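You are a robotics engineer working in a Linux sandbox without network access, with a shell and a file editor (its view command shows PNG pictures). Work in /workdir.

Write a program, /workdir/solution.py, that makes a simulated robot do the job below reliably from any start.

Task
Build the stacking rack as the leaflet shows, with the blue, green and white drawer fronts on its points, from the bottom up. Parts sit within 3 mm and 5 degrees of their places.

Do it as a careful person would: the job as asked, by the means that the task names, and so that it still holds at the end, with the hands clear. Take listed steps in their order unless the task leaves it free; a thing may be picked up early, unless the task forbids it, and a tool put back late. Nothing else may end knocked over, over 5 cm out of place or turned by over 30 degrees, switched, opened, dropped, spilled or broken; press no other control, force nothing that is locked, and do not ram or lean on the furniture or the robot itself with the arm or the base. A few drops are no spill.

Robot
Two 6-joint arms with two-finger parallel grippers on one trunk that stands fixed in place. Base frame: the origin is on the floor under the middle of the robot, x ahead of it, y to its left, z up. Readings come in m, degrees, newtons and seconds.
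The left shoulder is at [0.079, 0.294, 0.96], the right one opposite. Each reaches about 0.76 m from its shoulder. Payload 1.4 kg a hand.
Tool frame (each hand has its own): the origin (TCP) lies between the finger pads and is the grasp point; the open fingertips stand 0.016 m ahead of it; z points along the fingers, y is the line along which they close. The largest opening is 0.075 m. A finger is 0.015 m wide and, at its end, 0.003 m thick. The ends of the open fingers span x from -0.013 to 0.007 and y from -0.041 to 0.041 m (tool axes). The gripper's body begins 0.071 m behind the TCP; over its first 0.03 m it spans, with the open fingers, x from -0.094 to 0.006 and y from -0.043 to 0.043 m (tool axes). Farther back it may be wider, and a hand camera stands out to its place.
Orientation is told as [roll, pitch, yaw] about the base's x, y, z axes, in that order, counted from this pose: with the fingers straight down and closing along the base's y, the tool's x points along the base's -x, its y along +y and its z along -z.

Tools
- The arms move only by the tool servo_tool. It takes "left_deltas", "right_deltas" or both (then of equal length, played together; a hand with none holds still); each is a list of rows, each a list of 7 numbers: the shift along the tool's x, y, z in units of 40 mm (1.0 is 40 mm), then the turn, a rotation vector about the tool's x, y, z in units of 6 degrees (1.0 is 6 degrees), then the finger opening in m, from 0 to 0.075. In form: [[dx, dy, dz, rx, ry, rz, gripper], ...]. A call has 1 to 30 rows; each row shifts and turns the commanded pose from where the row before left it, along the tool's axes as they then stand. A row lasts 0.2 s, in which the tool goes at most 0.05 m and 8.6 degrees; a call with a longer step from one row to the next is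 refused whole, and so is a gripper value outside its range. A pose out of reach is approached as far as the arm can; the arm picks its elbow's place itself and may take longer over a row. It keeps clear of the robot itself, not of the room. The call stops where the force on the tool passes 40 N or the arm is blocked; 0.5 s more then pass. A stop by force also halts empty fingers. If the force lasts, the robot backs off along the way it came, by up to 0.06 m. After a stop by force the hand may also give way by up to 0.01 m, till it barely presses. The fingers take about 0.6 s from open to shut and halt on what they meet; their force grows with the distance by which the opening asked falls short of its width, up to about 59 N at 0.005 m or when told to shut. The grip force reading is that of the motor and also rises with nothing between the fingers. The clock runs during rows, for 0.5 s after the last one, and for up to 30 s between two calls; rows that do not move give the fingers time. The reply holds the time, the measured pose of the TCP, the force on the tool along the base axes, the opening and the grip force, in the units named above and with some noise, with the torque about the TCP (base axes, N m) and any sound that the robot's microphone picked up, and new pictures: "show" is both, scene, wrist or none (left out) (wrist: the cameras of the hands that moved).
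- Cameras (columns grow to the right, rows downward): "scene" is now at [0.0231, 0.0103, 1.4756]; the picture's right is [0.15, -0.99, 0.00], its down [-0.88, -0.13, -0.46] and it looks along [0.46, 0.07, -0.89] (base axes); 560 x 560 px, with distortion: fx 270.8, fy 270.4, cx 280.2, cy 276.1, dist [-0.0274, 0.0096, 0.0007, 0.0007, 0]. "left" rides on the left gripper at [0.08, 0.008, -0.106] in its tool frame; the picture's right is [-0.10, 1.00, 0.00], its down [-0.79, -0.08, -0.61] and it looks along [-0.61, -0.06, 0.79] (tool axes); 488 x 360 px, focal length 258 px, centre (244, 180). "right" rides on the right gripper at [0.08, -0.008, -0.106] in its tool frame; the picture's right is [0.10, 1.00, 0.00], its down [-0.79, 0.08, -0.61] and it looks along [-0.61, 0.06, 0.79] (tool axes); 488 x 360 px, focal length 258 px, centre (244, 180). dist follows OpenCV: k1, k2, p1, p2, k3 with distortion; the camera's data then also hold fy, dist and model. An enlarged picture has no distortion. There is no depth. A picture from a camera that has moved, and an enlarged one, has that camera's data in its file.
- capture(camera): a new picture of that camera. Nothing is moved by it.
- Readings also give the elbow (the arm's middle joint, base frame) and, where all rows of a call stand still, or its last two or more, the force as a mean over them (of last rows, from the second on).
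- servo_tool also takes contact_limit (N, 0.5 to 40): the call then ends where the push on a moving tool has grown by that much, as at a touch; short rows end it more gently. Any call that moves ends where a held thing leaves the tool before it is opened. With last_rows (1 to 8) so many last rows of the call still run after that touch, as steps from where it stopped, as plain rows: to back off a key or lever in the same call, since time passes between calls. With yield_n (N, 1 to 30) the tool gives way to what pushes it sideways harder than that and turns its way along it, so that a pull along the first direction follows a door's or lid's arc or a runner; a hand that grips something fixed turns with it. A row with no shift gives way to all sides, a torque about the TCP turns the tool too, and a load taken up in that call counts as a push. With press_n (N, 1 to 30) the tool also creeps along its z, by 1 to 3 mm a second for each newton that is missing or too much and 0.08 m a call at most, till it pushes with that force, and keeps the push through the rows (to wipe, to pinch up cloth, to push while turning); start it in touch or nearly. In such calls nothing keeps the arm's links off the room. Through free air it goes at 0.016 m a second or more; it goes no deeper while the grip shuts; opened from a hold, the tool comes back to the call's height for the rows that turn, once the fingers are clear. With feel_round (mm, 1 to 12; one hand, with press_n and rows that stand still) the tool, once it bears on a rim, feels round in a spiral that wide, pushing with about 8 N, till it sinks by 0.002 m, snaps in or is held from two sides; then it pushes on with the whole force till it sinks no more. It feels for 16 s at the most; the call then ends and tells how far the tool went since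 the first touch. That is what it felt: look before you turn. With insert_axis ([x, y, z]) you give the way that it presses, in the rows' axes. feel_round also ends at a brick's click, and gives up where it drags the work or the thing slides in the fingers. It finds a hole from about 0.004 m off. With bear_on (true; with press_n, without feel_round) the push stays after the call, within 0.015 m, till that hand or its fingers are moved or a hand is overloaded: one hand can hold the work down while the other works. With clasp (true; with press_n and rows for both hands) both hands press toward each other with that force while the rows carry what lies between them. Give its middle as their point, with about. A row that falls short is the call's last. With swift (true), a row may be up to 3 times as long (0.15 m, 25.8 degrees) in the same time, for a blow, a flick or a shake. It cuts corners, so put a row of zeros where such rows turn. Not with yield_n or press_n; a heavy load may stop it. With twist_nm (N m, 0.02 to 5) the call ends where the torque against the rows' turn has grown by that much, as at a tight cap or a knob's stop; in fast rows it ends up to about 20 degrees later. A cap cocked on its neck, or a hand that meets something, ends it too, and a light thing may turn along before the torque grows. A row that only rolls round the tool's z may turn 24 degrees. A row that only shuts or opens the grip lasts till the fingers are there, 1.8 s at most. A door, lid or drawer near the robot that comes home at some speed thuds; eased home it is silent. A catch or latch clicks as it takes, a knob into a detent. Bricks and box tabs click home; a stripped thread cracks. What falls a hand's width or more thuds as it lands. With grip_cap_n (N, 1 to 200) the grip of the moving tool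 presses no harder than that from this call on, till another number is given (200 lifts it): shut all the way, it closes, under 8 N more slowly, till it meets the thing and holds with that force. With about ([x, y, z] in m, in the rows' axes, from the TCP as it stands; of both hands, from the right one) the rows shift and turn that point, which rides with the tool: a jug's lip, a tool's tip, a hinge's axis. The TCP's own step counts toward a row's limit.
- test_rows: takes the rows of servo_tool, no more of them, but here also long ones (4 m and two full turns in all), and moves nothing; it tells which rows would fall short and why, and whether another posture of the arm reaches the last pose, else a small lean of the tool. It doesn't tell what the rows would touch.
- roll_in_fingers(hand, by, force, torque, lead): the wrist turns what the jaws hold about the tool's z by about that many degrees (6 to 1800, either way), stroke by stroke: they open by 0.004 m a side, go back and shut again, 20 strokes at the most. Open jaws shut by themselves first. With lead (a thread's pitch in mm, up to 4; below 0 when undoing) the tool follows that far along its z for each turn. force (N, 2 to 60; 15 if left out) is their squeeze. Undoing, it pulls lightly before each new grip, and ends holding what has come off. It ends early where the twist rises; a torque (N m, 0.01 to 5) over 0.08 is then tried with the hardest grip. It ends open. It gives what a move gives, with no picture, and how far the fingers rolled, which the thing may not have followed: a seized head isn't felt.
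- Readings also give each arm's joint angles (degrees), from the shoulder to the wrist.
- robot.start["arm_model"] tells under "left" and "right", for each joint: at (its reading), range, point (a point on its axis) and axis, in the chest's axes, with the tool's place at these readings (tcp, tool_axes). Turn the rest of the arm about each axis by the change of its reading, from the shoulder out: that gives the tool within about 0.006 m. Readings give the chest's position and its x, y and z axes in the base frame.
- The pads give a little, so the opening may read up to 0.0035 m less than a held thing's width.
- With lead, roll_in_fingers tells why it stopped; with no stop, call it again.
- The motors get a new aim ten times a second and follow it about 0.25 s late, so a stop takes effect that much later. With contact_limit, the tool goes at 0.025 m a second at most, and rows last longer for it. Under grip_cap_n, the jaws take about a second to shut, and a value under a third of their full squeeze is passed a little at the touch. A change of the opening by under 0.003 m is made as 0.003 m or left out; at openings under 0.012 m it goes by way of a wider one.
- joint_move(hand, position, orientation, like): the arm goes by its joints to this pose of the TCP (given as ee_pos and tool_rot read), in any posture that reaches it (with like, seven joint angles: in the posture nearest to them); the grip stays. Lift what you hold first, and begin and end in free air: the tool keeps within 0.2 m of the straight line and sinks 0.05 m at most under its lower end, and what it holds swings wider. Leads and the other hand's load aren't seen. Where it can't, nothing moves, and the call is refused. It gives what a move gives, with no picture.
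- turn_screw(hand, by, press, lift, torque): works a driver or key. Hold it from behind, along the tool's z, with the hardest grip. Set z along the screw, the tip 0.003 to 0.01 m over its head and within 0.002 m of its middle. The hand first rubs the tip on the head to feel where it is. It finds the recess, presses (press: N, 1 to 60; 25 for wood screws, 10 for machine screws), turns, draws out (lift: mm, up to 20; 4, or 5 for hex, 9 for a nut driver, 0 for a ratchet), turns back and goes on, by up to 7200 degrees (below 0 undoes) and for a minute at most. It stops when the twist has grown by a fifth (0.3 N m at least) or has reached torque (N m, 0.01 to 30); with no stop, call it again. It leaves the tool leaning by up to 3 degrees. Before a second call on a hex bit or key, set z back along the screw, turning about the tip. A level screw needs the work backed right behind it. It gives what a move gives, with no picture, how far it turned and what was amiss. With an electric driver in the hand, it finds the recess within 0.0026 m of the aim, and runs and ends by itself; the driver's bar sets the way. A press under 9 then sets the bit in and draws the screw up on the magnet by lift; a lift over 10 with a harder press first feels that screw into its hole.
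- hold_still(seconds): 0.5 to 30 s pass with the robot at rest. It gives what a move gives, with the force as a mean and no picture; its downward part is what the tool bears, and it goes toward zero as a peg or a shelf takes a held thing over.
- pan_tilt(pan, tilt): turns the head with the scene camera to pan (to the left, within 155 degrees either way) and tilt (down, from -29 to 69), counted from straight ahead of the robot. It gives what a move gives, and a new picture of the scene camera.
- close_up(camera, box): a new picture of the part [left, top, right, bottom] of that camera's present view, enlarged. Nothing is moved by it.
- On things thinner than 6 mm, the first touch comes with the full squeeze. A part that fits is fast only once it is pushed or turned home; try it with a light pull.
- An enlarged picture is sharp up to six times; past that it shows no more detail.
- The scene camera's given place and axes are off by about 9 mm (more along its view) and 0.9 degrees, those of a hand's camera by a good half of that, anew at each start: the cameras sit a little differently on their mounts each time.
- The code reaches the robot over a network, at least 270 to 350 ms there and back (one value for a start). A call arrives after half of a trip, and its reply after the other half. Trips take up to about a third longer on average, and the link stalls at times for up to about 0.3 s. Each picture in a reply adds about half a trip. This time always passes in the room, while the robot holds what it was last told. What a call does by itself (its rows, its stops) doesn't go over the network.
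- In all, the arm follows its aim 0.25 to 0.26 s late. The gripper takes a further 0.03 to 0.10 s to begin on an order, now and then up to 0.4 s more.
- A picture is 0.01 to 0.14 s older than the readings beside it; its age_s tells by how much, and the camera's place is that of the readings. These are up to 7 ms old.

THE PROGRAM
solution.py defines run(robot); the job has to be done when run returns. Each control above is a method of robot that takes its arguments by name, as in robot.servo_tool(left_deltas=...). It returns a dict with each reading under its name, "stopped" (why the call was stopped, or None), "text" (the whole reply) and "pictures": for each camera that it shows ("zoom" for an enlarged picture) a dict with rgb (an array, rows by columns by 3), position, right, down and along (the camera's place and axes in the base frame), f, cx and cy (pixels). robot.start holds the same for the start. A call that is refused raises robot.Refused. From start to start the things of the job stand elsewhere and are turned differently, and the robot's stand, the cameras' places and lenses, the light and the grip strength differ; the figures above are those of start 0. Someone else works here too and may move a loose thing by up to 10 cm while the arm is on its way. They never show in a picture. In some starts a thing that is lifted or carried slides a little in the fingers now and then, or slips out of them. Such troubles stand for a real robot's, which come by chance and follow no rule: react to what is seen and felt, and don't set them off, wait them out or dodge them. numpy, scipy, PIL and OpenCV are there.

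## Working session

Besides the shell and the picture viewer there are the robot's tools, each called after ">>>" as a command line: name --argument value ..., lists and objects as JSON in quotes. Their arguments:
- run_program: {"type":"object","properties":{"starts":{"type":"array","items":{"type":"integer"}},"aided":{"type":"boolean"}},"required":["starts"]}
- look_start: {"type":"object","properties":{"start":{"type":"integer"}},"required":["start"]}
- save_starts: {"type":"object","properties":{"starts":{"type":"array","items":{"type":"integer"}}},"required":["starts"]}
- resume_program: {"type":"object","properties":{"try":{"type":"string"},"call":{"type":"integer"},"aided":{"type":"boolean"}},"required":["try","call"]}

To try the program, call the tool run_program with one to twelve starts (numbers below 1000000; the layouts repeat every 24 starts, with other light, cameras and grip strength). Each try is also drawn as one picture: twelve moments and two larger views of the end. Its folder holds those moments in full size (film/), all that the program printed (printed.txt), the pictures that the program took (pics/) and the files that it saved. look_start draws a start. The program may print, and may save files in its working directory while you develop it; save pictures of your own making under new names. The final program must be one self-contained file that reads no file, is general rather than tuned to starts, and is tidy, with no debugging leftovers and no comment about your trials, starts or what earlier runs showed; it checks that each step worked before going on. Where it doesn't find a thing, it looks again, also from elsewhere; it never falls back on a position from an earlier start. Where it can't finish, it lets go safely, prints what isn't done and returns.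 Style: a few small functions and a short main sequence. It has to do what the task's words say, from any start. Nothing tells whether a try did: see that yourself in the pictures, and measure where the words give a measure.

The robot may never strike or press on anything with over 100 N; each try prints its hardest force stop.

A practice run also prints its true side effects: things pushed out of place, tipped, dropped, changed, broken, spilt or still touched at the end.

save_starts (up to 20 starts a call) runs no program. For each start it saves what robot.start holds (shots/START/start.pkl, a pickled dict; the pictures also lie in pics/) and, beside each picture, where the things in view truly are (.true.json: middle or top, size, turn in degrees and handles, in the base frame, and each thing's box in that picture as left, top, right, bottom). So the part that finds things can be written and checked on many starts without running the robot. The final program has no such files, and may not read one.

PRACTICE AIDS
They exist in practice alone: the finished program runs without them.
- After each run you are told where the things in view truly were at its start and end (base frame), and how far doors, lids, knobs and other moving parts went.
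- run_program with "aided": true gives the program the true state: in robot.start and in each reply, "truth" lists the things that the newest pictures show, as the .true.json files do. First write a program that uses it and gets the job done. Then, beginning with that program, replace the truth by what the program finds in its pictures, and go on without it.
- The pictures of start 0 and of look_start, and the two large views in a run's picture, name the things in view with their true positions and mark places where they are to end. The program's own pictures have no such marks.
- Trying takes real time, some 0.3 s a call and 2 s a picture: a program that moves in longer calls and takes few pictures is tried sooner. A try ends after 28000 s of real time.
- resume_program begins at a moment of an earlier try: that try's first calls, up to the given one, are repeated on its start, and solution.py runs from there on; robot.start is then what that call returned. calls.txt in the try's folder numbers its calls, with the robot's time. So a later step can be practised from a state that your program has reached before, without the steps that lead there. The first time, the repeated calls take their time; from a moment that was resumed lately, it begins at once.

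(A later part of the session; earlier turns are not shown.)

>>> run_program --starts '[328,324,318,319,320,322,323,348,349,350,351,352]' --aided true

```text
start 328: the program ran to its end; ended at 1164 s after 510 calls; force stops 0; side effects: none; picture: runs/042_start328/film.png
truly, at the start (base frame, m): rack base middle [0.496, 0.31, 0.764], turned -86.0 degrees; pointed rail middle [0.297, 0.127, 0.751], turned 179.0 degrees; pointed rail middle [0.503, 0.135, 0.751], turned -84.0 degrees; blue slab front middle [0.486, 0.608, 0.761], turned -89.0 degrees; rack post middle [0.33, -0.082, 0.785], turned -83.0 degrees; rack post middle [0.371, -0.091, 0.785], turned -90.0 degrees; rack post middle [0.436, -0.096, 0.785], turned -53.0 degrees; rack post middle [0.594, -0.099, 0.785], turned -110.0 degrees; pointed rail middle [0.422, 0.022, 0.751], turned 115.0 degrees; pointed rail middle [0.717, 0.1, 0.751], turned 38.0 degrees; green slab front middle [0.619, 0.612, 0.761], turned -96.0 degrees; rack post middle [0.364, -0.202, 0.785], turned -65.0 degrees; rack post middle [0.412, -0.14, 0.785], turned -80.0 degrees; rack post middle [0.539, -0.113, 0.785], turned -127.0 degrees; rack post middle [0.651, -0.122, 0.785], turned -90.0 degrees; pointed rail middle [0.475, -0.293, 0.751], turned 97.0 degrees
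truly, at the end (base frame, m): rack base middle [0.404, 0.283, 0.764], turned -56.0 degrees; pointed rail middle [0.452, 0.212, 0.845], turned -56.0 degrees; pointed rail middle [0.358, 0.354, 0.845], turned -56.0 degrees; blue slab front middle [0.404, 0.283, 0.803], turned -56.0 degrees; rack post middle [0.398, 0.177, 0.817], turned -78.0 degrees; rack post middle [0.398, 0.177, 0.891], turned -101.0 degrees; pointed rail middle [0.358, 0.354, 0.771], turned 124.0 degrees; pointed rail middle [0.358, 0.355, 0.919], turned 123.0 degrees; green slab front middle [0.404, 0.282, 0.877], turned -56.0 degrees; rack post middle [0.505, 0.248, 0.891], turned 26.0 degrees; rack post middle [0.304, 0.319, 0.817], turned -3.0 degrees; rack post middle [0.411, 0.39, 0.891], turned -60.0 degrees; rack post middle [0.304, 0.319, 0.891], turned -21.0 degrees; pointed rail middle [0.451, 0.212, 0.919], turned 123.0 degrees; pointed rail middle [0.451, 0.212, 0.771], turned 124.0 degrees; white slab front middle [0.404, 0.283, 0.951], turned 123.0 degrees
[510] The rack is built.

start 324: the program ran to its end; ended at 1236 s after 536 calls; force stops 0; side effects: none; picture: runs/042_start324/film.png
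truly, at the start (base frame, m): rack base middle [0.563, 0.286, 0.764], turned -113.0 degrees; pointed rail middle [0.323, -0.028, 0.751], turned -8.0 degrees; pointed rail middle [0.394, -0.049, 0.751], turned -5.0 degrees; blue slab front middle [0.49, 0.604, 0.761], turned -94.0 degrees; rack post middle [0.295, -0.158, 0.785], turned -73.0 degrees; rack post middle [0.429, -0.163, 0.785], turned -88.0 degrees; rack post middle [0.601, -0.109, 0.785], turned -76.0 degrees; rack post middle [0.498, -0.132, 0.785], turned -120.0 degrees; pointed rail middle [0.448, 0.01, 0.751], turned 2.0 degrees; pointed rail middle [0.523, 0.003, 0.751], turned -19.0 degrees; green slab front middle [0.625, 0.603, 0.761], turned -96.0 degrees; rack post middle [0.37, -0.18, 0.785], turned -83.0 degrees; rack post middle [0.417, -0.213, 0.785], turned -83.0 degrees; rack post middle [0.496, -0.177, 0.785], turned -76.0 degrees; pointed rail middle [0.671, 0.031, 0.751], turned -75.0 degrees; pointed rail middle [0.553, -0.307, 0.751], turned 85.0 degrees
truly, at the end (base frame, m): rack base middle [0.489, 0.285, 0.764], turned -149.0 degrees; pointed rail middle [0.416, 0.241, 0.771], turned 31.0 degrees; blue slab front middle [0.488, 0.285, 0.803], turned -149.0 degrees; rack post middle [0.448, 0.186, 0.817], turned -89.0 degrees; rack post middle [0.448, 0.186, 0.891], turned -57.0 degrees; rack post middle [0.383, 0.297, 0.817], turned 19.0 degrees; pointed rail middle [0.416, 0.241, 0.845], turned 31.0 degrees; green slab front middle [0.488, 0.285, 0.877], turned -149.0 degrees; rack post middle [0.53, 0.383, 0.817], turned 73.0 degrees; rack post middle [0.595, 0.273, 0.891], turned -64.0 degrees; rack post middle [0.53, 0.383, 0.891], turned 44.0 degrees; rack post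 middle [0.383, 0.297, 0.891], turned 13.0 degrees; pointed rail middle [0.562, 0.328, 0.919], turned -150.0 degrees; pointed rail middle [0.416, 0.241, 0.919], turned 31.0 degrees; white slab front middle [0.49, 0.284, 0.951], turned -148.0 degrees; tie bar middle [0.457, 0.34, 0.926], turned 31.0 degrees
[265] the left arm fell short: stopped in row 8 (left hand): the held thing 
[536] The rack is built.

start 318: the program ran to its end; ended at 1527 s after 636 calls; force stops 0; side effects: none; picture: runs/042_start318/film.png
truly, at the start (base frame, m): rack base middle [0.547, 0.224, 0.764], turned -89.0 degrees; pointed rail middle [0.362, 0.011, 0.751], turned -9.0 degrees; pointed rail middle [0.397, -0.354, 0.751], turned 127.0 degrees; blue slab front middle [0.513, 0.502, 0.761], turned -90.0 degrees; rack post middle [0.366, -0.168, 0.785], turned -110.0 degrees; rack post middle [0.551, -0.073, 0.785], turned -117.0 degrees; rack post middle [0.629, -0.059, 0.785], turned -122.0 degrees; rack post middle [0.717, -0.099, 0.785], turned -56.0 degrees; pointed rail middle [0.456, -0.027, 0.751], turned 27.0 degrees; pointed rail middle [0.673, 0.19, 0.751], turned -174.0 degrees; green slab front middle [0.635, 0.485, 0.761], turned -82.0 degrees; rack post middle [0.341, -0.256, 0.785], turned -92.0 degrees; rack post middle [0.483, -0.254, 0.785], turned -104.0 degrees; rack post middle [0.536, -0.207, 0.785], turned -102.0 degrees; rack post middle [0.742, -0.221, 0.785], turned -80.0 degrees; pointed rail middle [0.639, 0.008, 0.751], turned -77.0 degrees
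truly, at the end (base frame, m): rack base middle [0.524, 0.174, 0.764], turned -61.0 degrees; pointed rail middle [0.483, 0.248, 0.771], turned 119.0 degrees; pointed rail middle [0.565, 0.099, 0.845], turned 119.0 degrees; blue slab front middle [0.524, 0.173, 0.803], turned -61.0 degrees; rack post middle [0.621, 0.13, 0.891], turned -77.0 degrees; rack post middle [0.427, 0.218, 0.891], turned 8.0 degrees; pointed rail middle [0.565, 0.099, 0.771], turned 119.0 degrees; pointed rail middle [0.483, 0.249, 0.919], turned -61.0 degrees; green slab front middle [0.524, 0.174, 0.877], turned -61.0 degrees; rack post middle [0.426, 0.217, 0.817], turned -109.0 degrees; rack post middle [0.509, 0.068, 0.891], turned -43.0 degrees; rack post middle [0.509, 0.068, 0.817], turned -84.0 degrees; rack post middle [0.539, 0.279, 0.891], turned -5.0 degrees; pointed rail middle [0.483, 0.248, 0.845], turned -61.0 degrees; pointed rail middle [0.565, 0.099, 0.919], turned -61.0 degrees; white slab front middle [0.523, 0.174, 0.951], turned -61.0 degrees
[433] the left arm fell short: stopped in row 5 (left hand): the held thing 
[636] The rack is built.

start 319: the program ran to its end; ended at 1270 s after 557 calls; force stops 0; side effects: none; picture: runs/042_start319/film.png
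truly, at the start (base frame, m): rack base middle [0.498, 0.26, 0.764], turned 88.0 degrees; pointed rail middle [0.313, 0.093, 0.751], turned -5.0 degrees; pointed rail middle [0.375, 0.05, 0.751], turned 2.0 degrees; blue slab front middle [0.472, 0.613, 0.761], turned -91.0 degrees; rack post middle [0.325, -0.106, 0.785], turned -80.0 degrees; rack post middle [0.371, -0.072, 0.785], turned -82.0 degrees; rack post middle [0.482, -0.1, 0.785], turned -104.0 degrees; rack post middle [0.524, -0.096, 0.785], turned -80.0 degrees; pointed rail middle [0.442, 0.04, 0.751], turned 0.0 degrees; pointed rail middle [0.477, -0.228, 0.751], turned 97.0 degrees; green slab front middle [0.591, 0.658, 0.761], turned -89.0 degrees; rack post middle [0.38, -0.15, 0.785], turned -98.0 degrees; rack post middle [0.316, -0.174, 0.785], turned -101.0 degrees; rack post middle [0.592, -0.072, 0.785], turned -103.0 degrees; rack post middle [0.502, -0.161, 0.785], turned -106.0 degrees; pointed rail middle [0.554, 0.059, 0.751], turned -116.0 degrees
truly, at the end (base frame, m): rack base middle [0.467, 0.326, 0.764], turned 54.0 degrees; pointed rail middle [0.518, 0.394, 0.771], turned 54.0 degrees; pointed rail middle [0.417, 0.257, 0.771], turned 54.0 degrees; blue slab front middle [0.467, 0.326, 0.803], turned -126.0 degrees; rack post middle [0.466, 0.432, 0.817], turned 65.0 degrees; rack post middle [0.569, 0.356, 0.891], turned -121.0 degrees; rack post middle [0.466, 0.432, 0.891], turned 63.0 degrees; pointed rail middle [0.518, 0.394, 0.845], turned 54.0 degrees; pointed rail middle [0.518, 0.394, 0.919], turned 54.0 degrees; green slab front middle [0.467, 0.326, 0.877], turned -126.0 degrees; rack post middle [0.365, 0.295, 0.817], turned -73.0 degrees; rack post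 middle [0.469, 0.219, 0.817], turned -75.0 degrees; rack post middle [0.365, 0.294, 0.891], turned 0.0 degrees; rack post middle [0.469, 0.219, 0.891], turned -88.0 degrees; pointed rail middle [0.417, 0.257, 0.845], turned -126.0 degrees; pointed rail middle [0.417, 0.256, 0.919], turned 54.0 degrees
[557] The rack is built.

start 320: the program ran to its end; ended at 1377 s after 562 calls; force stops 0; side effects: none; picture: runs/042_start320/film.png
truly, at the start (base frame, m): rack base middle [0.738, 0.089, 0.764], turned -3.0 degrees; pointed rail middle [0.402, -0.417, 0.751], turned 78.0 degrees; pointed rail middle [0.387, -0.118, 0.751], turned 0.0 degrees; blue slab front middle [0.472, 0.465, 0.761], turned -90.0 degrees; rack post middle [0.333, -0.243, 0.785], turned -114.0 degrees; rack post middle [0.337, -0.162, 0.785], turned -97.0 degrees; rack post middle [0.439, -0.24, 0.785], turned -88.0 degrees; rack post middle [0.498, -0.203, 0.785], turned -71.0 degrees; pointed rail middle [0.487, -0.082, 0.751], turned 7.0 degrees; pointed rail middle [0.523, 0.143, 0.751], turned 173.0 degrees; green slab front middle [0.598, 0.482, 0.761], turned 100.0 degrees; rack post middle [0.373, -0.321, 0.785], turned -86.0 degrees; rack post middle [0.296, -0.289, 0.785], turned -90.0 degrees; rack post middle [0.539, -0.195, 0.785], turned -85.0 degrees; rack post middle [0.544, -0.351, 0.785], turned -76.0 degrees; pointed rail middle [0.785, -0.159, 0.751], turned 49.0 degrees
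truly, at the end (base frame, m): rack base middle [0.542, 0.205, 0.764], turned -59.0 degrees; pointed rail middle [0.585, 0.131, 0.919], turned 121.0 degrees; pointed rail middle [0.585, 0.131, 0.845], turned 121.0 degrees; blue slab front middle [0.542, 0.204, 0.803], turned -60.0 degrees; rack post middle [0.53, 0.099, 0.817], turned -139.0 degrees; rack post middle [0.64, 0.164, 0.891], turned -6.0 degrees; pointed rail middle [0.586, 0.132, 0.771], turned 120.0 degrees; pointed rail middle [0.5, 0.278, 0.771], turned -59.0 degrees; green slab front middle [0.543, 0.204, 0.877], turned 120.0 degrees; rack post middle [0.444, 0.245, 0.817], turned -90.0 degrees; rack post middle [0.53, 0.099, 0.891], turned -84.0 degrees; rack post middle [0.444, 0.245, 0.891], turned 19.0 degrees; pointed rail middle [0.499, 0.278, 0.919], turned 120.0 degrees; pointed rail middle [0.498, 0.278, 0.845], turned 121.0 degrees; white slab front middle [0.543, 0.206, 0.951], turned -61.0 degrees; tie bar middle [0.597, 0.237, 0.926], turned 121.0 degrees
[562] The rack is built.

start 322: the program ran to its end; ended at 1488 s after 599 calls; force stops 0; side effects: none; picture: runs/042_start322/film.png
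truly, at the start (base frame, m): rack base middle [0.508, 0.174, 0.764], turned -85.0 degrees; pointed rail middle [0.307, -0.048, 0.751], turned 179.0 degrees; pointed rail middle [0.484, -0.426, 0.751], turned -102.0 degrees; blue slab front middle [0.477, 0.497, 0.761], turned -87.0 degrees; rack post middle [0.322, -0.236, 0.785], turned -106.0 degrees; rack post middle [0.393, -0.145, 0.785], turned -54.0 degrees; rack post middle [0.57, -0.193, 0.785], turned -92.0 degrees; rack post middle [0.491, -0.236, 0.785], turned -102.0 degrees; pointed rail middle [0.442, -0.11, 0.751], turned 0.0 degrees; pointed rail middle [0.777, -0.149, 0.751], turned -158.0 degrees; green slab front middle [0.595, 0.493, 0.761], turned -90.0 degrees; rack post middle [0.324, -0.294, 0.785], turned -84.0 degrees; rack post middle [0.517, -0.189, 0.785], turned -73.0 degrees; rack post middle [0.436, -0.268, 0.785], turned -88.0 degrees; rack post middle [0.628, -0.205, 0.785], turned -103.0 degrees; pointed rail middle [0.534, -0.057, 0.751], turned -150.0 degrees
truly, at the end (base frame, m): rack base middle [0.462, 0.158, 0.764], turned -63.0 degrees; pointed rail middle [0.5, 0.082, 0.771], turned -63.0 degrees; pointed rail middle [0.5, 0.082, 0.845], turned -63.0 degrees; blue slab front middle [0.461, 0.157, 0.803], turned -64.0 degrees; rack post middle [0.367, 0.206, 0.817], turned -60.0 degrees; rack post middle [0.481, 0.263, 0.891], turned -17.0 degrees; pointed rail middle [0.424, 0.235, 0.845], turned -64.0 degrees; pointed rail middle [0.5, 0.082, 0.919], turned -63.0 degrees; green slab front middle [0.462, 0.158, 0.877], turned -64.0 degrees; rack post middle [0.367, 0.206, 0.891], turned -62.0 degrees; rack post middle [0.443, 0.054, 0.891], turned -89.0 degrees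; rack post middle [0.443, 0.054, 0.817], turned -19.0 degrees; rack post middle [0.557, 0.111, 0.891], turned -121.0 degrees; pointed rail middle [0.424, 0.234, 0.771], turned -63.0 degrees; pointed rail middle [0.424, 0.235, 0.919], turned -64.0 degrees; white slab front middle [0.462, 0.158, 0.951], turned -64.0 degrees
[599] The rack is built.

start 323: the program ran to its end; ended at 1101 s after 435 calls; force stops 0; side effects: none; picture: runs/042_start323/film.png
truly, at the start (base frame, m): rack base middle [0.494, 0.189, 0.764], turned 119.0 degrees; pointed rail middle [0.273, -0.015, 0.751], turned -171.0 degrees; pointed rail middle [0.334, -0.06, 0.751], turned 0.0 degrees; blue slab front middle [0.425, 0.543, 0.761], turned -88.0 degrees; rack post middle [0.266, -0.181, 0.785], turned -59.0 degrees; rack post middle [0.377, -0.084, 0.785], turned -83.0 degrees; rack post middle [0.441, -0.101, 0.785], turned -119.0 degrees; rack post middle [0.454, -0.211, 0.785], turned -110.0 degrees; pointed rail middle [0.576, -0.077, 0.751], turned 64.0 degrees; pointed rail middle [0.44, -0.364, 0.751], turned 117.0 degrees; green slab front middle [0.558, 0.475, 0.761], turned -81.0 degrees; rack post middle [0.266, -0.124, 0.785], turned -91.0 degrees; rack post middle [0.358, -0.257, 0.785], turned -68.0 degrees; rack post middle [0.538, -0.19, 0.785], turned -74.0 degrees; rack post middle [0.512, -0.247, 0.785], turned -62.0 degrees; pointed rail middle [0.662, -0.22, 0.751], turned -23.0 degrees
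truly, at the end (base frame, m): rack base middle [0.494, 0.189, 0.764], turned 119.0 degrees; pointed rail middle [0.535, 0.115, 0.771], turned -61.0 degrees; pointed rail middle [0.535, 0.115, 0.845], turned 119.0 degrees; blue slab front middle [0.494, 0.188, 0.803], turned -61.0 degrees; rack post middle [0.396, 0.233, 0.817], turned -46.0 degrees; pointed rail middle [0.453, 0.264, 0.771], turned 119.0 degrees; pointed rail middle [0.535, 0.115, 0.919], turned 119.0 degrees; green slab front middle [0.495, 0.19, 0.877], turned -61.0 degrees; rack post middle [0.479, 0.084, 0.817], turned -121.0 degrees; rack post middle [0.591, 0.146, 0.891], turned 35.0 degrees; rack post middle [0.479, 0.084, 0.891], turned -87.0 degrees; rack post middle [0.396, 0.233, 0.891], turned 40.0 degrees; pointed rail middle [0.453, 0.264, 0.919], turned -61.0 degrees; pointed rail middle [0.453, 0.264, 0.845], turned -61.0 degrees; white slab front middle [0.495, 0.19, 0.951], turned 118.0 degrees; tie bar middle [0.55, 0.22, 0.926], turned -61.0 degrees
[435] The rack is built.

start 348: the program ran to its end; ended at 1423 s after 601 calls; force stops 0; side effects: none; picture: runs/042_start348/film.png
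truly, at the start (base frame, m): rack base middle [0.563, 0.286, 0.764], turned -113.0 degrees; pointed rail middle [0.323, -0.028, 0.751], turned -8.0 degrees; pointed rail middle [0.394, -0.049, 0.751], turned -5.0 degrees; blue slab front middle [0.49, 0.604, 0.761], turned -94.0 degrees; rack post middle [0.295, -0.158, 0.785], turned -73.0 degrees; rack post middle [0.429, -0.163, 0.785], turned -88.0 degrees; rack post middle [0.601, -0.109, 0.785], turned -76.0 degrees; rack post middle [0.498, -0.132, 0.785], turned -120.0 degrees; pointed rail middle [0.448, 0.01, 0.751], turned 2.0 degrees; pointed rail middle [0.523, 0.003, 0.751], turned -19.0 degrees; green slab front middle [0.625, 0.603, 0.761], turned -96.0 degrees; rack post middle [0.37, -0.18, 0.785], turned -83.0 degrees; rack post middle [0.417, -0.213, 0.785], turned -83.0 degrees; rack post middle [0.496, -0.177, 0.785], turned -76.0 degrees; rack post middle [0.643, -0.236, 0.785], turned -67.0 degrees; pointed rail middle [0.671, 0.031, 0.751], turned -75.0 degrees
truly, at the end (base frame, m): rack base middle [0.492, 0.282, 0.764], turned -150.0 degrees; pointed rail middle [0.419, 0.239, 0.771], turned 30.0 degrees; blue slab front middle [0.492, 0.282, 0.803], turned -149.0 degrees; rack post middle [0.598, 0.269, 0.817], turned -56.0 degrees; rack post middle [0.451, 0.184, 0.817], turned -89.0 degrees; rack post middle [0.451, 0.184, 0.891], turned -57.0 degrees; rack post middle [0.387, 0.294, 0.817], turned 16.0 degrees; pointed rail middle [0.419, 0.239, 0.845], turned 30.0 degrees; green slab front middle [0.492, 0.281, 0.877], turned -149.0 degrees; rack post middle [0.533, 0.38, 0.817], turned 56.0 degrees; rack post middle [0.598, 0.269, 0.891], turned -84.0 degrees; rack post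 middle [0.534, 0.379, 0.891], turned 43.0 degrees; rack post middle [0.387, 0.294, 0.891], turned 13.0 degrees; pointed rail middle [0.566, 0.325, 0.919], turned -150.0 degrees; pointed rail middle [0.419, 0.239, 0.919], turned 30.0 degrees; white slab front middle [0.492, 0.282, 0.951], turned -150.0 degrees
[601] The rack is built.

start 349: the program ran to its end; ended at 1267 s after 522 calls; force stops 0; side effects: none; picture: runs/042_start349/film.png
truly, at the start (base frame, m): rack base middle [0.509, 0.285, 0.764], turned -95.0 degrees; pointed rail middle [0.304, -0.015, 0.751], turned -8.0 degrees; pointed rail middle [0.439, 0.036, 0.751], turned -12.0 degrees; blue slab front middle [0.474, 0.578, 0.761], turned -90.0 degrees; rack post middle [0.311, -0.146, 0.785], turned -122.0 degrees; rack post middle [0.444, -0.08, 0.785], turned -89.0 degrees; rack post middle [0.456, -0.139, 0.785], turned -96.0 degrees; rack post middle [0.619, -0.142, 0.785], turned -58.0 degrees; pointed rail middle [0.681, -0.064, 0.751], turned 86.0 degrees; pointed rail middle [0.523, -0.01, 0.751], turned -5.0 degrees; green slab front middle [0.615, 0.605, 0.761], turned -81.0 degrees; rack post middle [0.352, -0.211, 0.785], turned -105.0 degrees; rack post middle [0.539, -0.156, 0.785], turned -106.0 degrees; rack post middle [0.438, -0.208, 0.785], turned -123.0 degrees; rack post middle [0.533, -0.21, 0.785], turned -109.0 degrees; pointed rail middle [0.754, 0.16, 0.751], turned -62.0 degrees
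truly, at the end (base frame, m): rack base middle [0.443, 0.267, 0.764], turned -69.0 degrees; pointed rail middle [0.474, 0.187, 0.771], turned 111.0 degrees; pointed rail middle [0.413, 0.346, 0.771], turned 111.0 degrees; blue slab front middle [0.442, 0.266, 0.803], turned -69.0 degrees; rack post middle [0.353, 0.324, 0.817], turned -30.0 degrees; rack post middle [0.353, 0.324, 0.891], turned -5.0 degrees; pointed rail middle [0.474, 0.187, 0.919], turned 111.0 degrees; pointed rail middle [0.473, 0.187, 0.845], turned 111.0 degrees; green slab front middle [0.444, 0.267, 0.877], turned -69.0 degrees; rack post middle [0.414, 0.165, 0.817], turned -158.0 degrees; rack post middle [0.473, 0.369, 0.891], turned -40.0 degrees; rack post middle [0.534, 0.21, 0.891], turned -54.0 degrees; rack post middle [0.414, 0.165, 0.891], turned -9.0 degrees; pointed rail middle [0.413, 0.347, 0.845], turned -69.0 degrees; pointed rail middle [0.414, 0.347, 0.919], turned 111.0 degrees; white slab front middle [0.443, 0.267, 0.951], turned -69.0 degrees
[39] the left arm fell short: stopped in row 5 (left hand): the held thing 
[522] The rack is built.

start 350: the program ran to its end; ended at 1419 s after 587 calls; force stops 0; side effects: none; picture: runs/042_start350/film.png
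truly, at the start (base frame, m): rack base middle [0.511, 0.251, 0.764], turned 168.0 degrees; pointed rail middle [0.285, -0.08, 0.751], turned 3.0 degrees; pointed rail middle [0.337, -0.078, 0.751], turned 3.0 degrees; blue slab front middle [0.429, 0.498, 0.761], turned -91.0 degrees; rack post middle [0.303, -0.197, 0.785], turned -72.0 degrees; rack post middle [0.363, -0.202, 0.785], turned -80.0 degrees; rack post middle [0.568, -0.18, 0.785], turned -66.0 degrees; rack post middle [0.478, -0.14, 0.785], turned -59.0 degrees; pointed rail middle [0.404, -0.064, 0.751], turned 0.0 degrees; pointed rail middle [0.482, 0.016, 0.751], turned 180.0 degrees; green slab front middle [0.575, 0.51, 0.761], turned -94.0 degrees; rack post middle [0.248, -0.286, 0.785], turned -80.0 degrees; rack post middle [0.429, -0.307, 0.785], turned -105.0 degrees; rack post middle [0.366, -0.255, 0.785], turned -102.0 degrees; rack post middle [0.517, -0.196, 0.785], turned -109.0 degrees; pointed rail middle [0.737, 0.116, 0.751], turned 133.0 degrees
truly, at the end (base frame, m): rack base middle [0.428, 0.234, 0.764], turned -158.0 degrees; pointed rail middle [0.35, 0.201, 0.845], turned 22.0 degrees; pointed rail middle [0.508, 0.266, 0.845], turned 22.0 degrees; blue slab front middle [0.428, 0.234, 0.803], turned -157.0 degrees; rack post middle [0.374, 0.142, 0.817], turned -5.0 degrees; pointed rail middle [0.507, 0.266, 0.771], turned 22.0 degrees; pointed rail middle [0.35, 0.201, 0.771], turned -157.0 degrees; green slab front middle [0.43, 0.233, 0.877], turned -157.0 degrees; rack post middle [0.325, 0.26, 0.891], turned -89.0 degrees; rack post middle [0.374, 0.142, 0.891], turned 51.0 degrees; rack post middle [0.532, 0.207, 0.891], turned -98.0 degrees; rack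 post middle [0.325, 0.261, 0.817], turned -14.0 degrees; pointed rail middle [0.349, 0.201, 0.919], turned 22.0 degrees; pointed rail middle [0.507, 0.266, 0.919], turned -157.0 degrees; white slab front middle [0.428, 0.234, 0.951], turned 23.0 degrees; tie bar middle [0.404, 0.293, 0.926], turned 22.0 degrees
[81] the rail is not where it was expected.
[587] The rack is built.

start 351: the program ran to its end; ended at 1303 s after 541 calls; force stops 0; side effects: none; picture: runs/042_start351/film.png
truly, at the start (base frame, m): rack base middle [0.481, 0.272, 0.764], turned 87.0 degrees; pointed rail middle [0.273, 0.048, 0.751], turned 0.0 degrees; pointed rail middle [0.378, 0.037, 0.751], turned 157.0 degrees; rack post middle [0.272, -0.159, 0.785], turned -107.0 degrees; rack post middle [0.342, -0.115, 0.785], turned -87.0 degrees; rack post middle [0.503, -0.092, 0.785], turned -123.0 degrees; rack post middle [0.627, -0.097, 0.785], turned -96.0 degrees; pointed rail middle [0.335, -0.32, 0.751], turned 91.0 degrees; pointed rail middle [0.45, -0.01, 0.751], turned 0.0 degrees; green slab front middle [0.566, 0.621, 0.761], turned 82.0 degrees; rack post middle [0.418, -0.143, 0.785], turned -68.0 degrees; rack post middle [0.462, -0.259, 0.785], turned -77.0 degrees; rack post middle [0.395, -0.098, 0.785], turned -102.0 degrees; rack post middle [0.535, -0.232, 0.785], turned -61.0 degrees; pointed rail middle [0.499, 0.029, 0.751], turned 177.0 degrees; pointed rail middle [0.641, 0.056, 0.751], turned -145.0 degrees
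truly, at the end (base frame, m): rack base middle [0.532, 0.32, 0.764], turned 49.0 degrees; pointed rail middle [0.476, 0.256, 0.771], turned 49.0 degrees; pointed rail middle [0.589, 0.383, 0.771], turned -131.0 degrees; blue slab front middle [0.533, 0.32, 0.803], turned -131.0 degrees; rack post middle [0.541, 0.426, 0.817], turned 73.0 degrees; rack post middle [0.637, 0.341, 0.891], turned -103.0 degrees; rack post middle [0.524, 0.213, 0.891], turned -103.0 degrees; pointed rail middle [0.476, 0.255, 0.919], turned 48.0 degrees; pointed rail middle [0.589, 0.384, 0.845], turned 49.0 degrees; green slab front middle [0.531, 0.32, 0.877], turned 49.0 degrees; rack post middle [0.428, 0.298, 0.817], turned -60.0 degrees; rack post middle [0.541, 0.425, 0.891], turned 70.0 degrees; rack post middle [0.524, 0.213, 0.817], turned -51.0 degrees; rack post middle [0.428, 0.298, 0.891], turned -57.0 degrees; pointed rail middle [0.476, 0.256, 0.845], turned -132.0 degrees; pointed rail middle [0.589, 0.383, 0.919], turned -132.0 degrees
[176] the left arm fell short: stopped in row 5 (left hand): the held thing 
[541] The rack is built.

start 352: the program ran to its end; ended at 1353 s after 593 calls; force stops 0; side effects: none; picture: runs/042_start352/film.png
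truly, at the start (base frame, m): rack base middle [0.496, 0.31, 0.764], turned -86.0 degrees; pointed rail middle [0.297, 0.127, 0.751], turned 179.0 degrees; pointed rail middle [0.503, 0.135, 0.751], turned -84.0 degrees; blue slab front middle [0.486, 0.608, 0.761], turned -89.0 degrees; rack post middle [0.33, -0.082, 0.785], turned -83.0 degrees; rack post middle [0.371, -0.091, 0.785], turned -90.0 degrees; rack post middle [0.436, -0.096, 0.785], turned -53.0 degrees; rack post middle [0.594, -0.099, 0.785], turned -110.0 degrees; pointed rail middle [0.422, 0.022, 0.751], turned 115.0 degrees; pointed rail middle [0.717, 0.1, 0.751], turned 38.0 degrees; green slab front middle [0.619, 0.612, 0.761], turned -96.0 degrees; rack post middle [0.364, -0.202, 0.785], turned -65.0 degrees; rack post middle [0.412, -0.14, 0.785], turned -80.0 degrees; rack post middle [0.539, -0.113, 0.785], turned -127.0 degrees; rack post middle [0.651, -0.122, 0.785], turned -90.0 degrees; pointed rail middle [0.475, -0.293, 0.751], turned 97.0 degrees
truly, at the end (base frame, m): rack base middle [0.423, 0.299, 0.764], turned -123.0 degrees; pointed rail middle [0.47, 0.37, 0.845], turned -123.0 degrees; pointed rail middle [0.469, 0.37, 0.771], turned -123.0 degrees; blue slab front middle [0.424, 0.299, 0.803], turned -123.0 degrees; rack post middle [0.431, 0.192, 0.817], turned -60.0 degrees; rack post middle [0.415, 0.405, 0.817], turned 156.0 degrees; rack post middle [0.415, 0.405, 0.891], turned 24.0 degrees; pointed rail middle [0.377, 0.227, 0.771], turned 57.0 degrees; pointed rail middle [0.377, 0.227, 0.845], turned 57.0 degrees; green slab front middle [0.424, 0.298, 0.877], turned -123.0 degrees; rack post middle [0.523, 0.336, 0.891], turned -38.0 degrees;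 rack post middle [0.323, 0.262, 0.817], turned 52.0 degrees; rack post middle [0.431, 0.192, 0.891], turned -125.0 degrees; rack post middle [0.323, 0.262, 0.891], turned -14.0 degrees; pointed rail middle [0.377, 0.227, 0.919], turned 57.0 degrees; pointed rail middle [0.469, 0.371, 0.919], turned 57.0 degrees
[593] The rack is built.
```

```bash
cd /workdir/dev; python3 fin.py '042*'; ./sm.sh '042*' | cut -c1-900
```

```text
=== 042_start318
[30]L:ti4 >.. [44]DRAG [-0.02 -0.05  0.  ] 27  [44]L:ba0 S [78]L:ra8 >........ [94]L:ra11 >........ S [116]L:bl1 >...... S {bl1 [-0.5 -0.4] true [-1.4 -0.4]} [142]L:po15 >..... [161]R:po17 >..... [179]L:po14 >... [195]L:po12 >.... S {bl1 [-0.4 0.1] true [-1.4 -0.4]} [218]R:ra9 >........ [236]L:ra6 >......... S {bl1 [-0.7 0.4] true [-0.9 0.5]} [264]L:gr2 >... S {gr2 [-2.8 -0.1] true [-3.3 0.6]} [288]L:gr2 >..... S {gr2 [0.5 -0.8] true [-0.2 -0. ]} [311]L:po16 >.... [330]R:po13 >... [344]R:po19 >.. [360]L:po19 >..... [379]R:po18 >.... S {gr2 [0.5 -0.9] true [-0.1 -0.1]} [404]R:ra10 >.......... [423]L:ra7s [432]STOP/SOUND stopped in ro..held thing left the tool; the commanded pose  [433]!! left arm fell short: stopped in row 5 (left hand): held thing left tool; commanded pose S [443]== seek done 15 <ra7 0.98/44 lean [0.68 0.2 0.76] tilt 177>.. [455]L:ra7 >.. S <ra7 0.98/45 lean [ 0.55 -0.1 
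=== 042_start319
[30]L:ti4 >.. [45]DRAG [-0.03  0.07  0.  ] -35  [45]L:ba0 S [78]L:ra11 >........ [95]L:ra10 >........ S [118]L:bl1 >.... S {bl1 [0. 0.7] true [-0. 0.]} [140]L:po17 >.... [158]L:po12 >... [173]L:po13 >.... [188]L:po15 >.... S {bl1 [-0.3 0.7] true [-0. 0.]} [210]L:ra9 >......... [227]L:ra8 >........ S {bl1 [-0.5 0.7] true [-0. 0.]} [251]L:gr2 >.... S {gr2 [-0.1 2.2] true [0.2 1.5]} [274]L:gr2 >... S {gr2 [0.5 0.1] true [-0.1 0.1]} [295]L:po19 >.... [312]L:po18 >... [326]L:po14 >... [341]L:po16 >.... S {gr2 [0.4 0.4] true [-0.  0.2]} [364]L:ra7s >........ [381]L:ti4 [389]TOW RA6 [0.03 0.  ] [-0.1   0.03 -0.  ]  >... >... S [413]L:ra6s >......... S {gr2 [-0.2 0.9] true [-0.1 0.2]} [438]L:wh3 >.... S {wh3 [0.5 0.7] } [461]L:ti4 >......... S {wh3 [0.5 2.5] } [487]L:wh3 >..... S {wh3 [-0.8 -0.9] } [510]L:ti5 >......... S {wh3 [-1.4 -2.1] } [536]L:wh3 >... S {wh3 [-0.2 1.3] } [557]!! The rack is
=== 042_start320
[30]L:ra9 >.. [45]DRAG [-0.2   0.11 -0.  ] -55  [45]L:ba0 S [103]L:ra11 >........... [124]L:ra9 >........ S [148]L:bl1 >... S {bl1 [-0.7 0.4] true [-0.9 0.5]} [170]L:po15 >.... [188]L:po14 >..... [205]L:po19 >....... [228]L:po13 >... S {bl1 [-0.7 0.3] true [-0.9 0.5]} [250]L:ra7 >.......... [268]L:ra6 >........ S {bl1 [-0.7 0.8] true [-0.9 0.6]} [291]L:gr2 >.... S {gr2 [-1.4 -0.4] true [-1.5 -0.2]} [315]L:po12 >..... [336]R:po16 >... [352]L:po17 >..... [372]R:po18 >... S {gr2 [-1.6 -0.2] true [-1.5 -0.2]} [395]R:ra8s >........... [413]R:ti5 [423]TOW RA10 [0.03 0.  ] [-0.16 -0.04 -0.  ]  >.. >.. S [445]L:ra10 >......... S {gr2 [-1.5 -0.1] true [-1.5 -0.3]} [470]L:wh3 >.... S {wh3 [-0.2 -0.9] true [287.8 57.8]} [493]L:ti5 >............ S {wh3 [-1.9 6.8] true [287.8 58. ]} [525]L:wh3 >... [539]L:ti4 >........ S {wh3 [0.4 -2. ] true [287.8 58. ]} [562]!! The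 rack is built. END calls 562 cpu 
=== 042_start322
[30]L:ti4 >.. [44]DRAG [-0.05 -0.01 -0.  ] 19  [44]L:ba0 S [77]L:ra11 >........ [94]L:ra8 >......... S [117]L:bl1 >... S {bl1 [-0.3 1. ] true [-0.5 1.3]} [138]L:po17 >.... [156]R:po12 >.... [174]L:po13 >.... [191]R:po18 >......... S {bl1 [-0.3 1.6] true [-0.5 1.3]} [223]R:ra6 >................ [248]R:ra10 >............ S {bl1 [-0.4 1.5] true [-0.5 1.3]} [275]L:gr2 >..... S {gr2 [-0.1 0.3] true [-0.2 0. ]} [299]R:po19 >.... [316]R:po15 >.... [334]L:po16 >.... [352]R:po14 >... S {gr2 [-0.2 0.3] true [-0.2 0. ]} [374]R:ti5 [384]TOW RA7 [0.03 0.  ] [-0.16 -0.03 -0.  ]  >.. >.. S <ra7 0.92/73 table [ 0.73 -0.18 0.74] tilt 0> [405]R:ti5 [414]TOW RA7 [0.03 0.  ] [-0.1  -0.02 -0.  ]  >.. >.. S <ra7 0.92/70 table [ 0.69 -0.19 0.74] tilt 0> [435]R:ra7s >......... [453]R:ti5 [460]TOW RA9 [-0.03 -0.  ] [-0.08 -0.14 -0.  ]  >.. >.. S <ra9 0.89/54 table [0.67 0.06 0.74] tilt 0> [482]R:ra9 >.......... 
=== 042_start323
[30]L:ra11 >........... [49]L:ra10 >.......... S [73]L:bl1 >... S {bl1 [-1.1 -0. ] true [-0.9 0.5]} [94]L:po14 >.... [110]L:po12 >.... [125]L:po15 >... [139]L:po19 >... S {bl1 [-1.1 0.2] true [-0.9 0.6]} [160]L:ra8 >......... [180]R:ra9 >......... S {bl1 [-0.9 0.6] true [-0.9 0.6]} [205]L:gr2 >..... S {gr2 [-0.2 -1.1] true [-0.5 -0.7]} [229]L:po17 >...... [251]R:po18 >.... [269]L:po13 >... [286]R:po16 >.... S {gr2 [-0.2 -1. ] true [0.4 -1.2]} [310]R:ra6 >......... [328]R:ra7 >.. [345]L:ra7 >......... S {gr2 [-0.2 -0.8] true [0.4 -1.2]} [369]L:wh3 >..... S {wh3 [-0.5 -0.6] } [393]L:ti5 >....... [411]L:ti4 >........ S {wh3 [0.2 -1.6] } [435]!! The rack is built. END calls 435 cpu 63
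=== 042_start324
[30]L:ti4 >.. [46]DRAG [-0.07 -0.    0.  ] -35  [46]L:ba0 S [79]L:ra11 >......... [97]L:ra10 >......... S [120]L:bl1 >..... S {bl1 [-0.1 0.7] true [-0.9 0.5]} [143]L:po14 >.... [159]L:po15 >... [174]L:po16 >.... [190]L:po12 >.... S {bl1 [-0.1 1.1] true [-0.9 0.5]} [214]L:ra8 >.......... [232]L:ra9s >.......... S {bl1 [-0.4 0.9] true [-0.9 0.5]} [257]L:gr2 [264]STOP/SOUND stopped in ro..held thing left the tool; the commanded pose  [265]!! left arm fell short: stopped in row 8 (left hand): held thing left tool; commanded pose S <gr2 0.98/71 table [0.62 0.61 0.74] tilt 0> [274]L:gr2 >.... S {gr2 [-0.3 1.1] true [-1.  0.5]} [297]L:po13 >.... [314]L:po17 >... [330]R:po18 >....... [350]R:po19 >.... S {gr2 [-0.7 1.2] true [-1.  0.5]} [374]L:ra7s >........ [391]R:ra6 >.. [408]L:ra6 >......... S {gr2 [-1.1 1.1] true [-1.  0.5]} [433]L:wh3 >.... S {wh3 [0.7 1.5] true [0.3 1. ]} [455]L:ti4 >......
=== 042_start328
[30]L:ti5 >.. [44]L:ti4 >.... [60]DRAG [-0.09 -0.02  0.  ] 31  [60]L:ba0 S [94]L:ra10s >........ [110]L:ra9 >......... S [133]L:bl1 >.... S {bl1 [-0.1 -0.3] true [-0. -0.]} [155]L:po12 >.... [172]L:po14 >.... [187]L:po13 >... [201]L:po15 >.... S {bl1 [0.1 0.2] true [-0. 0.]} [224]L:ra11 >......... [241]L:ra8 >......... S {bl1 [-0.1 0.3] true [-0. 0.]} [264]L:gr2 >.... S {gr2 [-0.7 0.5] true [-0.9 0.6]} [286]L:po16 >.... [303]L:po17 >... [318]R:po18 >.... [335]R:po19 >.... S {gr2 [-1.  0.9] true [-1.5 -0.2]} [359]R:ra6 >......... [379]L:ra7s >........ S {gr2 [-1.  1.2] true [-1.4 -0.2]} [402]L:wh3 >.... S {wh3 [-0.1 -1.2] } [424]L:ti5 >........ S {wh3 [-0.2 2. ] } [449]L:wh3 >..... [465]L:ti4 >....... S {wh3 [1. -3.1] } [488]L:wh3 >.... S {wh3 [-0.1 -0.2] } [510]!! The rack is built. END calls 510 cpu 65
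=== 042_start348
[30]L:ti4 >.. [45]DRAG [-0.07 -0.    0.  ] -35  [45]L:ba0 S [78]L:ra11 >......... [95]L:ra10 >........ S [118]L:bl1 >..... S {bl1 [2.1 2.1] true [1.9 1.2]} [141]L:bl1 >........ S {bl1 [0.3 0.3] true [-0. -0.]} [168]L:po12 >.... [186]L:po16 >.... [202]L:po14 >.... [220]L:po13 >.... S {bl1 [0.2 0.8] true [-0. -0.]} [244]L:ra7 >............ [266]L:ra9s >........ S {bl1 [0.1 0.5] true [-0. -0.]} [289]L:gr2 >.... S {gr2 [0.4 2.1] true [0.9 1.7]} [312]L:gr2 >.... S {gr2 [0.1 -1. ] true [0.3 -1.4]} [337]L:po15 >.... [355]L:po18 >.... [372]R:po17 >.... [388]R:po19 >........ S {gr2 [-0.6 -0.9] true [0.3 -1.4]} [415]L:ra8s >.................... [445]R:ra6 >.. [461]L:ra6 >........... S {gr2 [-1. -1.] true [0.3 -1.4]} [489]L:wh3 >........ S {wh3 [0.7 0.9] true [0.4 0.8]} [518]L:ti4 >........ S {wh3 [1. 3.2] true [0.3 0.8]} [541]L:wh3 >.... [556]L:ti5 >....... S {wh3 [3.1 -3.4] true [1.2 0.3]} [580]L
=== 042_start349
[30]L:ti4 > [38]STOP/SOUND stopped in ro..held thing left the tool; the commanded pose  [39]!! left arm fell short: stopped in row 5 (left hand): held thing left tool; commanded pose S <ti4 0.80/48 table [0.36 0.24 0.74] tilt 0> [48]L:ti4 >.. [62]DRAG [-0.07 -0.02 -0.  ] 24  [62]L:ba0 S [96]L:ra11 >........ [112]L:ra10 >........ S [134]L:bl1 >.... S {bl1 [-0.1 0.8] true [-0.6 1.3]} [156]L:po12 >... [171]L:po17 >.... [186]L:po15 >... [200]L:po18 >... S {bl1 [-0.2 0.9] true [-0.6 1.3]} [221]L:ra8 >........ [238]L:ra7s >........ S {bl1 [-0.3 1.2] true [-0.6 1.3]} [260]L:gr2 >.... S {gr2 [-0. -0.6] true [-0.4 -0.9]} [282]L:po13 >... [297]L:po14 >... [312]R:po16 >.... [327]R:po19 >...... S {gr2 [-0.3 -0.1] true [-1.3 -0.5]} [352]R:ra6 >......... [373]L:ra9 >........ S {gr2 [-0.3 0.2] true [-0.4 -0.9]} [396]L:wh3 >.... S {wh3 [0.4 -0.4] } [418]L:ti4 >........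 S {wh3 [0.1 1.8] } [441]L:wh3 >...
=== 042_start350
[30]L:ti4 >.. [44]DRAG [-0.09 -0.02 -0.  ] -327  [44]L:ba0 S [78]L:ra11 [81]!! rail is not where it was expected. S <ra11 0.97/75 table [ 0.29 -0.01 0.74] tilt 0> [90]L:ra9 >........ [107]L:ra10 >......... S [131]L:bl1 >....... S {bl1 [-0.5 -0.7] true [-0.9 0.4]} [156]L:po15 >... [172]L:po14 >... [187]R:po12 >.... [202]R:po19 >........ S {bl1 [-0.5 -0.5] true [-0.9 0.4]} [229]L:ra8 >........ [246]L:ra11 >........ S {bl1 [-0.2 -0.4] true [-0.9 0.4]} [268]L:gr2 >... S {gr2 [-1.1 0.6] true [-1.5 1.7]} [290]L:po18 >... [306]L:po17 >... [322]R:po13 >.... [337]R:po16 >... S {gr2 [-0.8 0.7] true [-1.5 1.7]} [361]R:ra6 >.. [380]L:ra6 >.......... [398]L:ti4 [405]TOW RA7 [-0.03 -0.  ] [-0.09  0.03 -0.  ]  >.. >.. S <ra7 0.94/75 table [0.65 0.13 0.74] tilt 0> [427]L:ra7s >........ S {gr2 [-0.5 0.8] true [-1.5 1.7]} [450]L:wh3 >.... S {wh3 [0. -1.8] true [0.6 -1.2]} [473]L:wh3 >.... S {wh3 [1.1 -0.3
=== 042_start351
[30]DRAG [ 0.06  0.05 -0.  ] -34  [30]L:ba0 S [64]L:ra10 >........... [84]L:ra8 >......... S [108]L:bl1 >..... S {bl1 [0.9 0.1] true [0.6 -0.8]} [131]L:po13 >... [147]L:po12 >....... [166]L:po14 > [175]STOP/SOUND stopped in ro..held thing left the tool; the commanded pose  [176]!! left arm fell short: stopped in row 5 (left hand): held thing left tool; commanded pose S <po14 0.74/15 table [ 0.4 -0.12 0.75] tilt 90> [186]R:po14 >.. S <po14 0.85/20 table [ 0.36 -0.05 0.75] tilt 90> [210]R:po14 >.... [228]L:po17 >.... S {bl1 [0.8 0.1] true [0.7 -0.8]} [253]L:ra11 >.......... [271]L:ra6 >......... S {bl1 [0.5 0.3] true [0.7 -0.7]} [295]L:gr2 >.... S {gr2 [-0.1 0.8] true [0. 0.]} [317]L:po18 >.... [334]L:po16 >..... [353]L:po19 >.... [369]L:po15 >... S {gr2 [-0.3 1.1] true [-0.7 0.8]} [391]L:ra9 >........ [411]R:ra7 >.. [428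]L:ra7 >.......... S {gr2 [-0.7 1.6] true [-0.7 0.8]} [454]L:wh3 >...
=== 042_start352
[30]L:ti5 >.. [44]L:ti4 >.. [60]DRAG [-0.08 -0.01 -0.  ] -35  [60]L:ba0 S [93]L:ra10 >........ [109]L:ra8 >........ S [133]L:bl1 >... S {bl1 [1.8 -0.2] true [1.4 -0.3]} [154]L:bl1 >.... S {bl1 [1.2 -0.7] true [0.5 -0.8]} [176]L:po12 >... [192]L:po19 >... [208]L:po17 >... [223]L:po18 >... S {bl1 [0.7 -0.5] true [0.5 -0.8]} [247]L:ra11 >........... [267]L:ra7s >......... S {bl1 [0.6 -0.3] true [0.5 -0.8]} [291]L:gr2 >........ S {gr2 [0.8 2.9] true [-0.3 2.3]} [321]L:gr2 >..... S {gr2 [0.6 -0.8] true [-0.3 -1.3]} [345]L:po13 >.... [362]L:po15 >.... [378]L:po16 >.... [396]R:po14 >.... S {gr2 [0. -0.6] true [-0.3 -1.3]} [421]L:ra9s >......... [440]R:ra6 >.. [456]L:ra6 >......... S {gr2 [-0.4 -0.6] true [-0.4 -1.3]} [481]L:wh3 >.... S {wh3 [0.4 0.6] } [505]L:ti5 >......... S {wh3 [0.7 2.8] } [530]L:wh3 >..... [546]L:ti4 >......... S {wh3 [0.9 -2.4] } [571]L:wh3 >... S {wh3 [-0.9 0.6] } [593]!!
```

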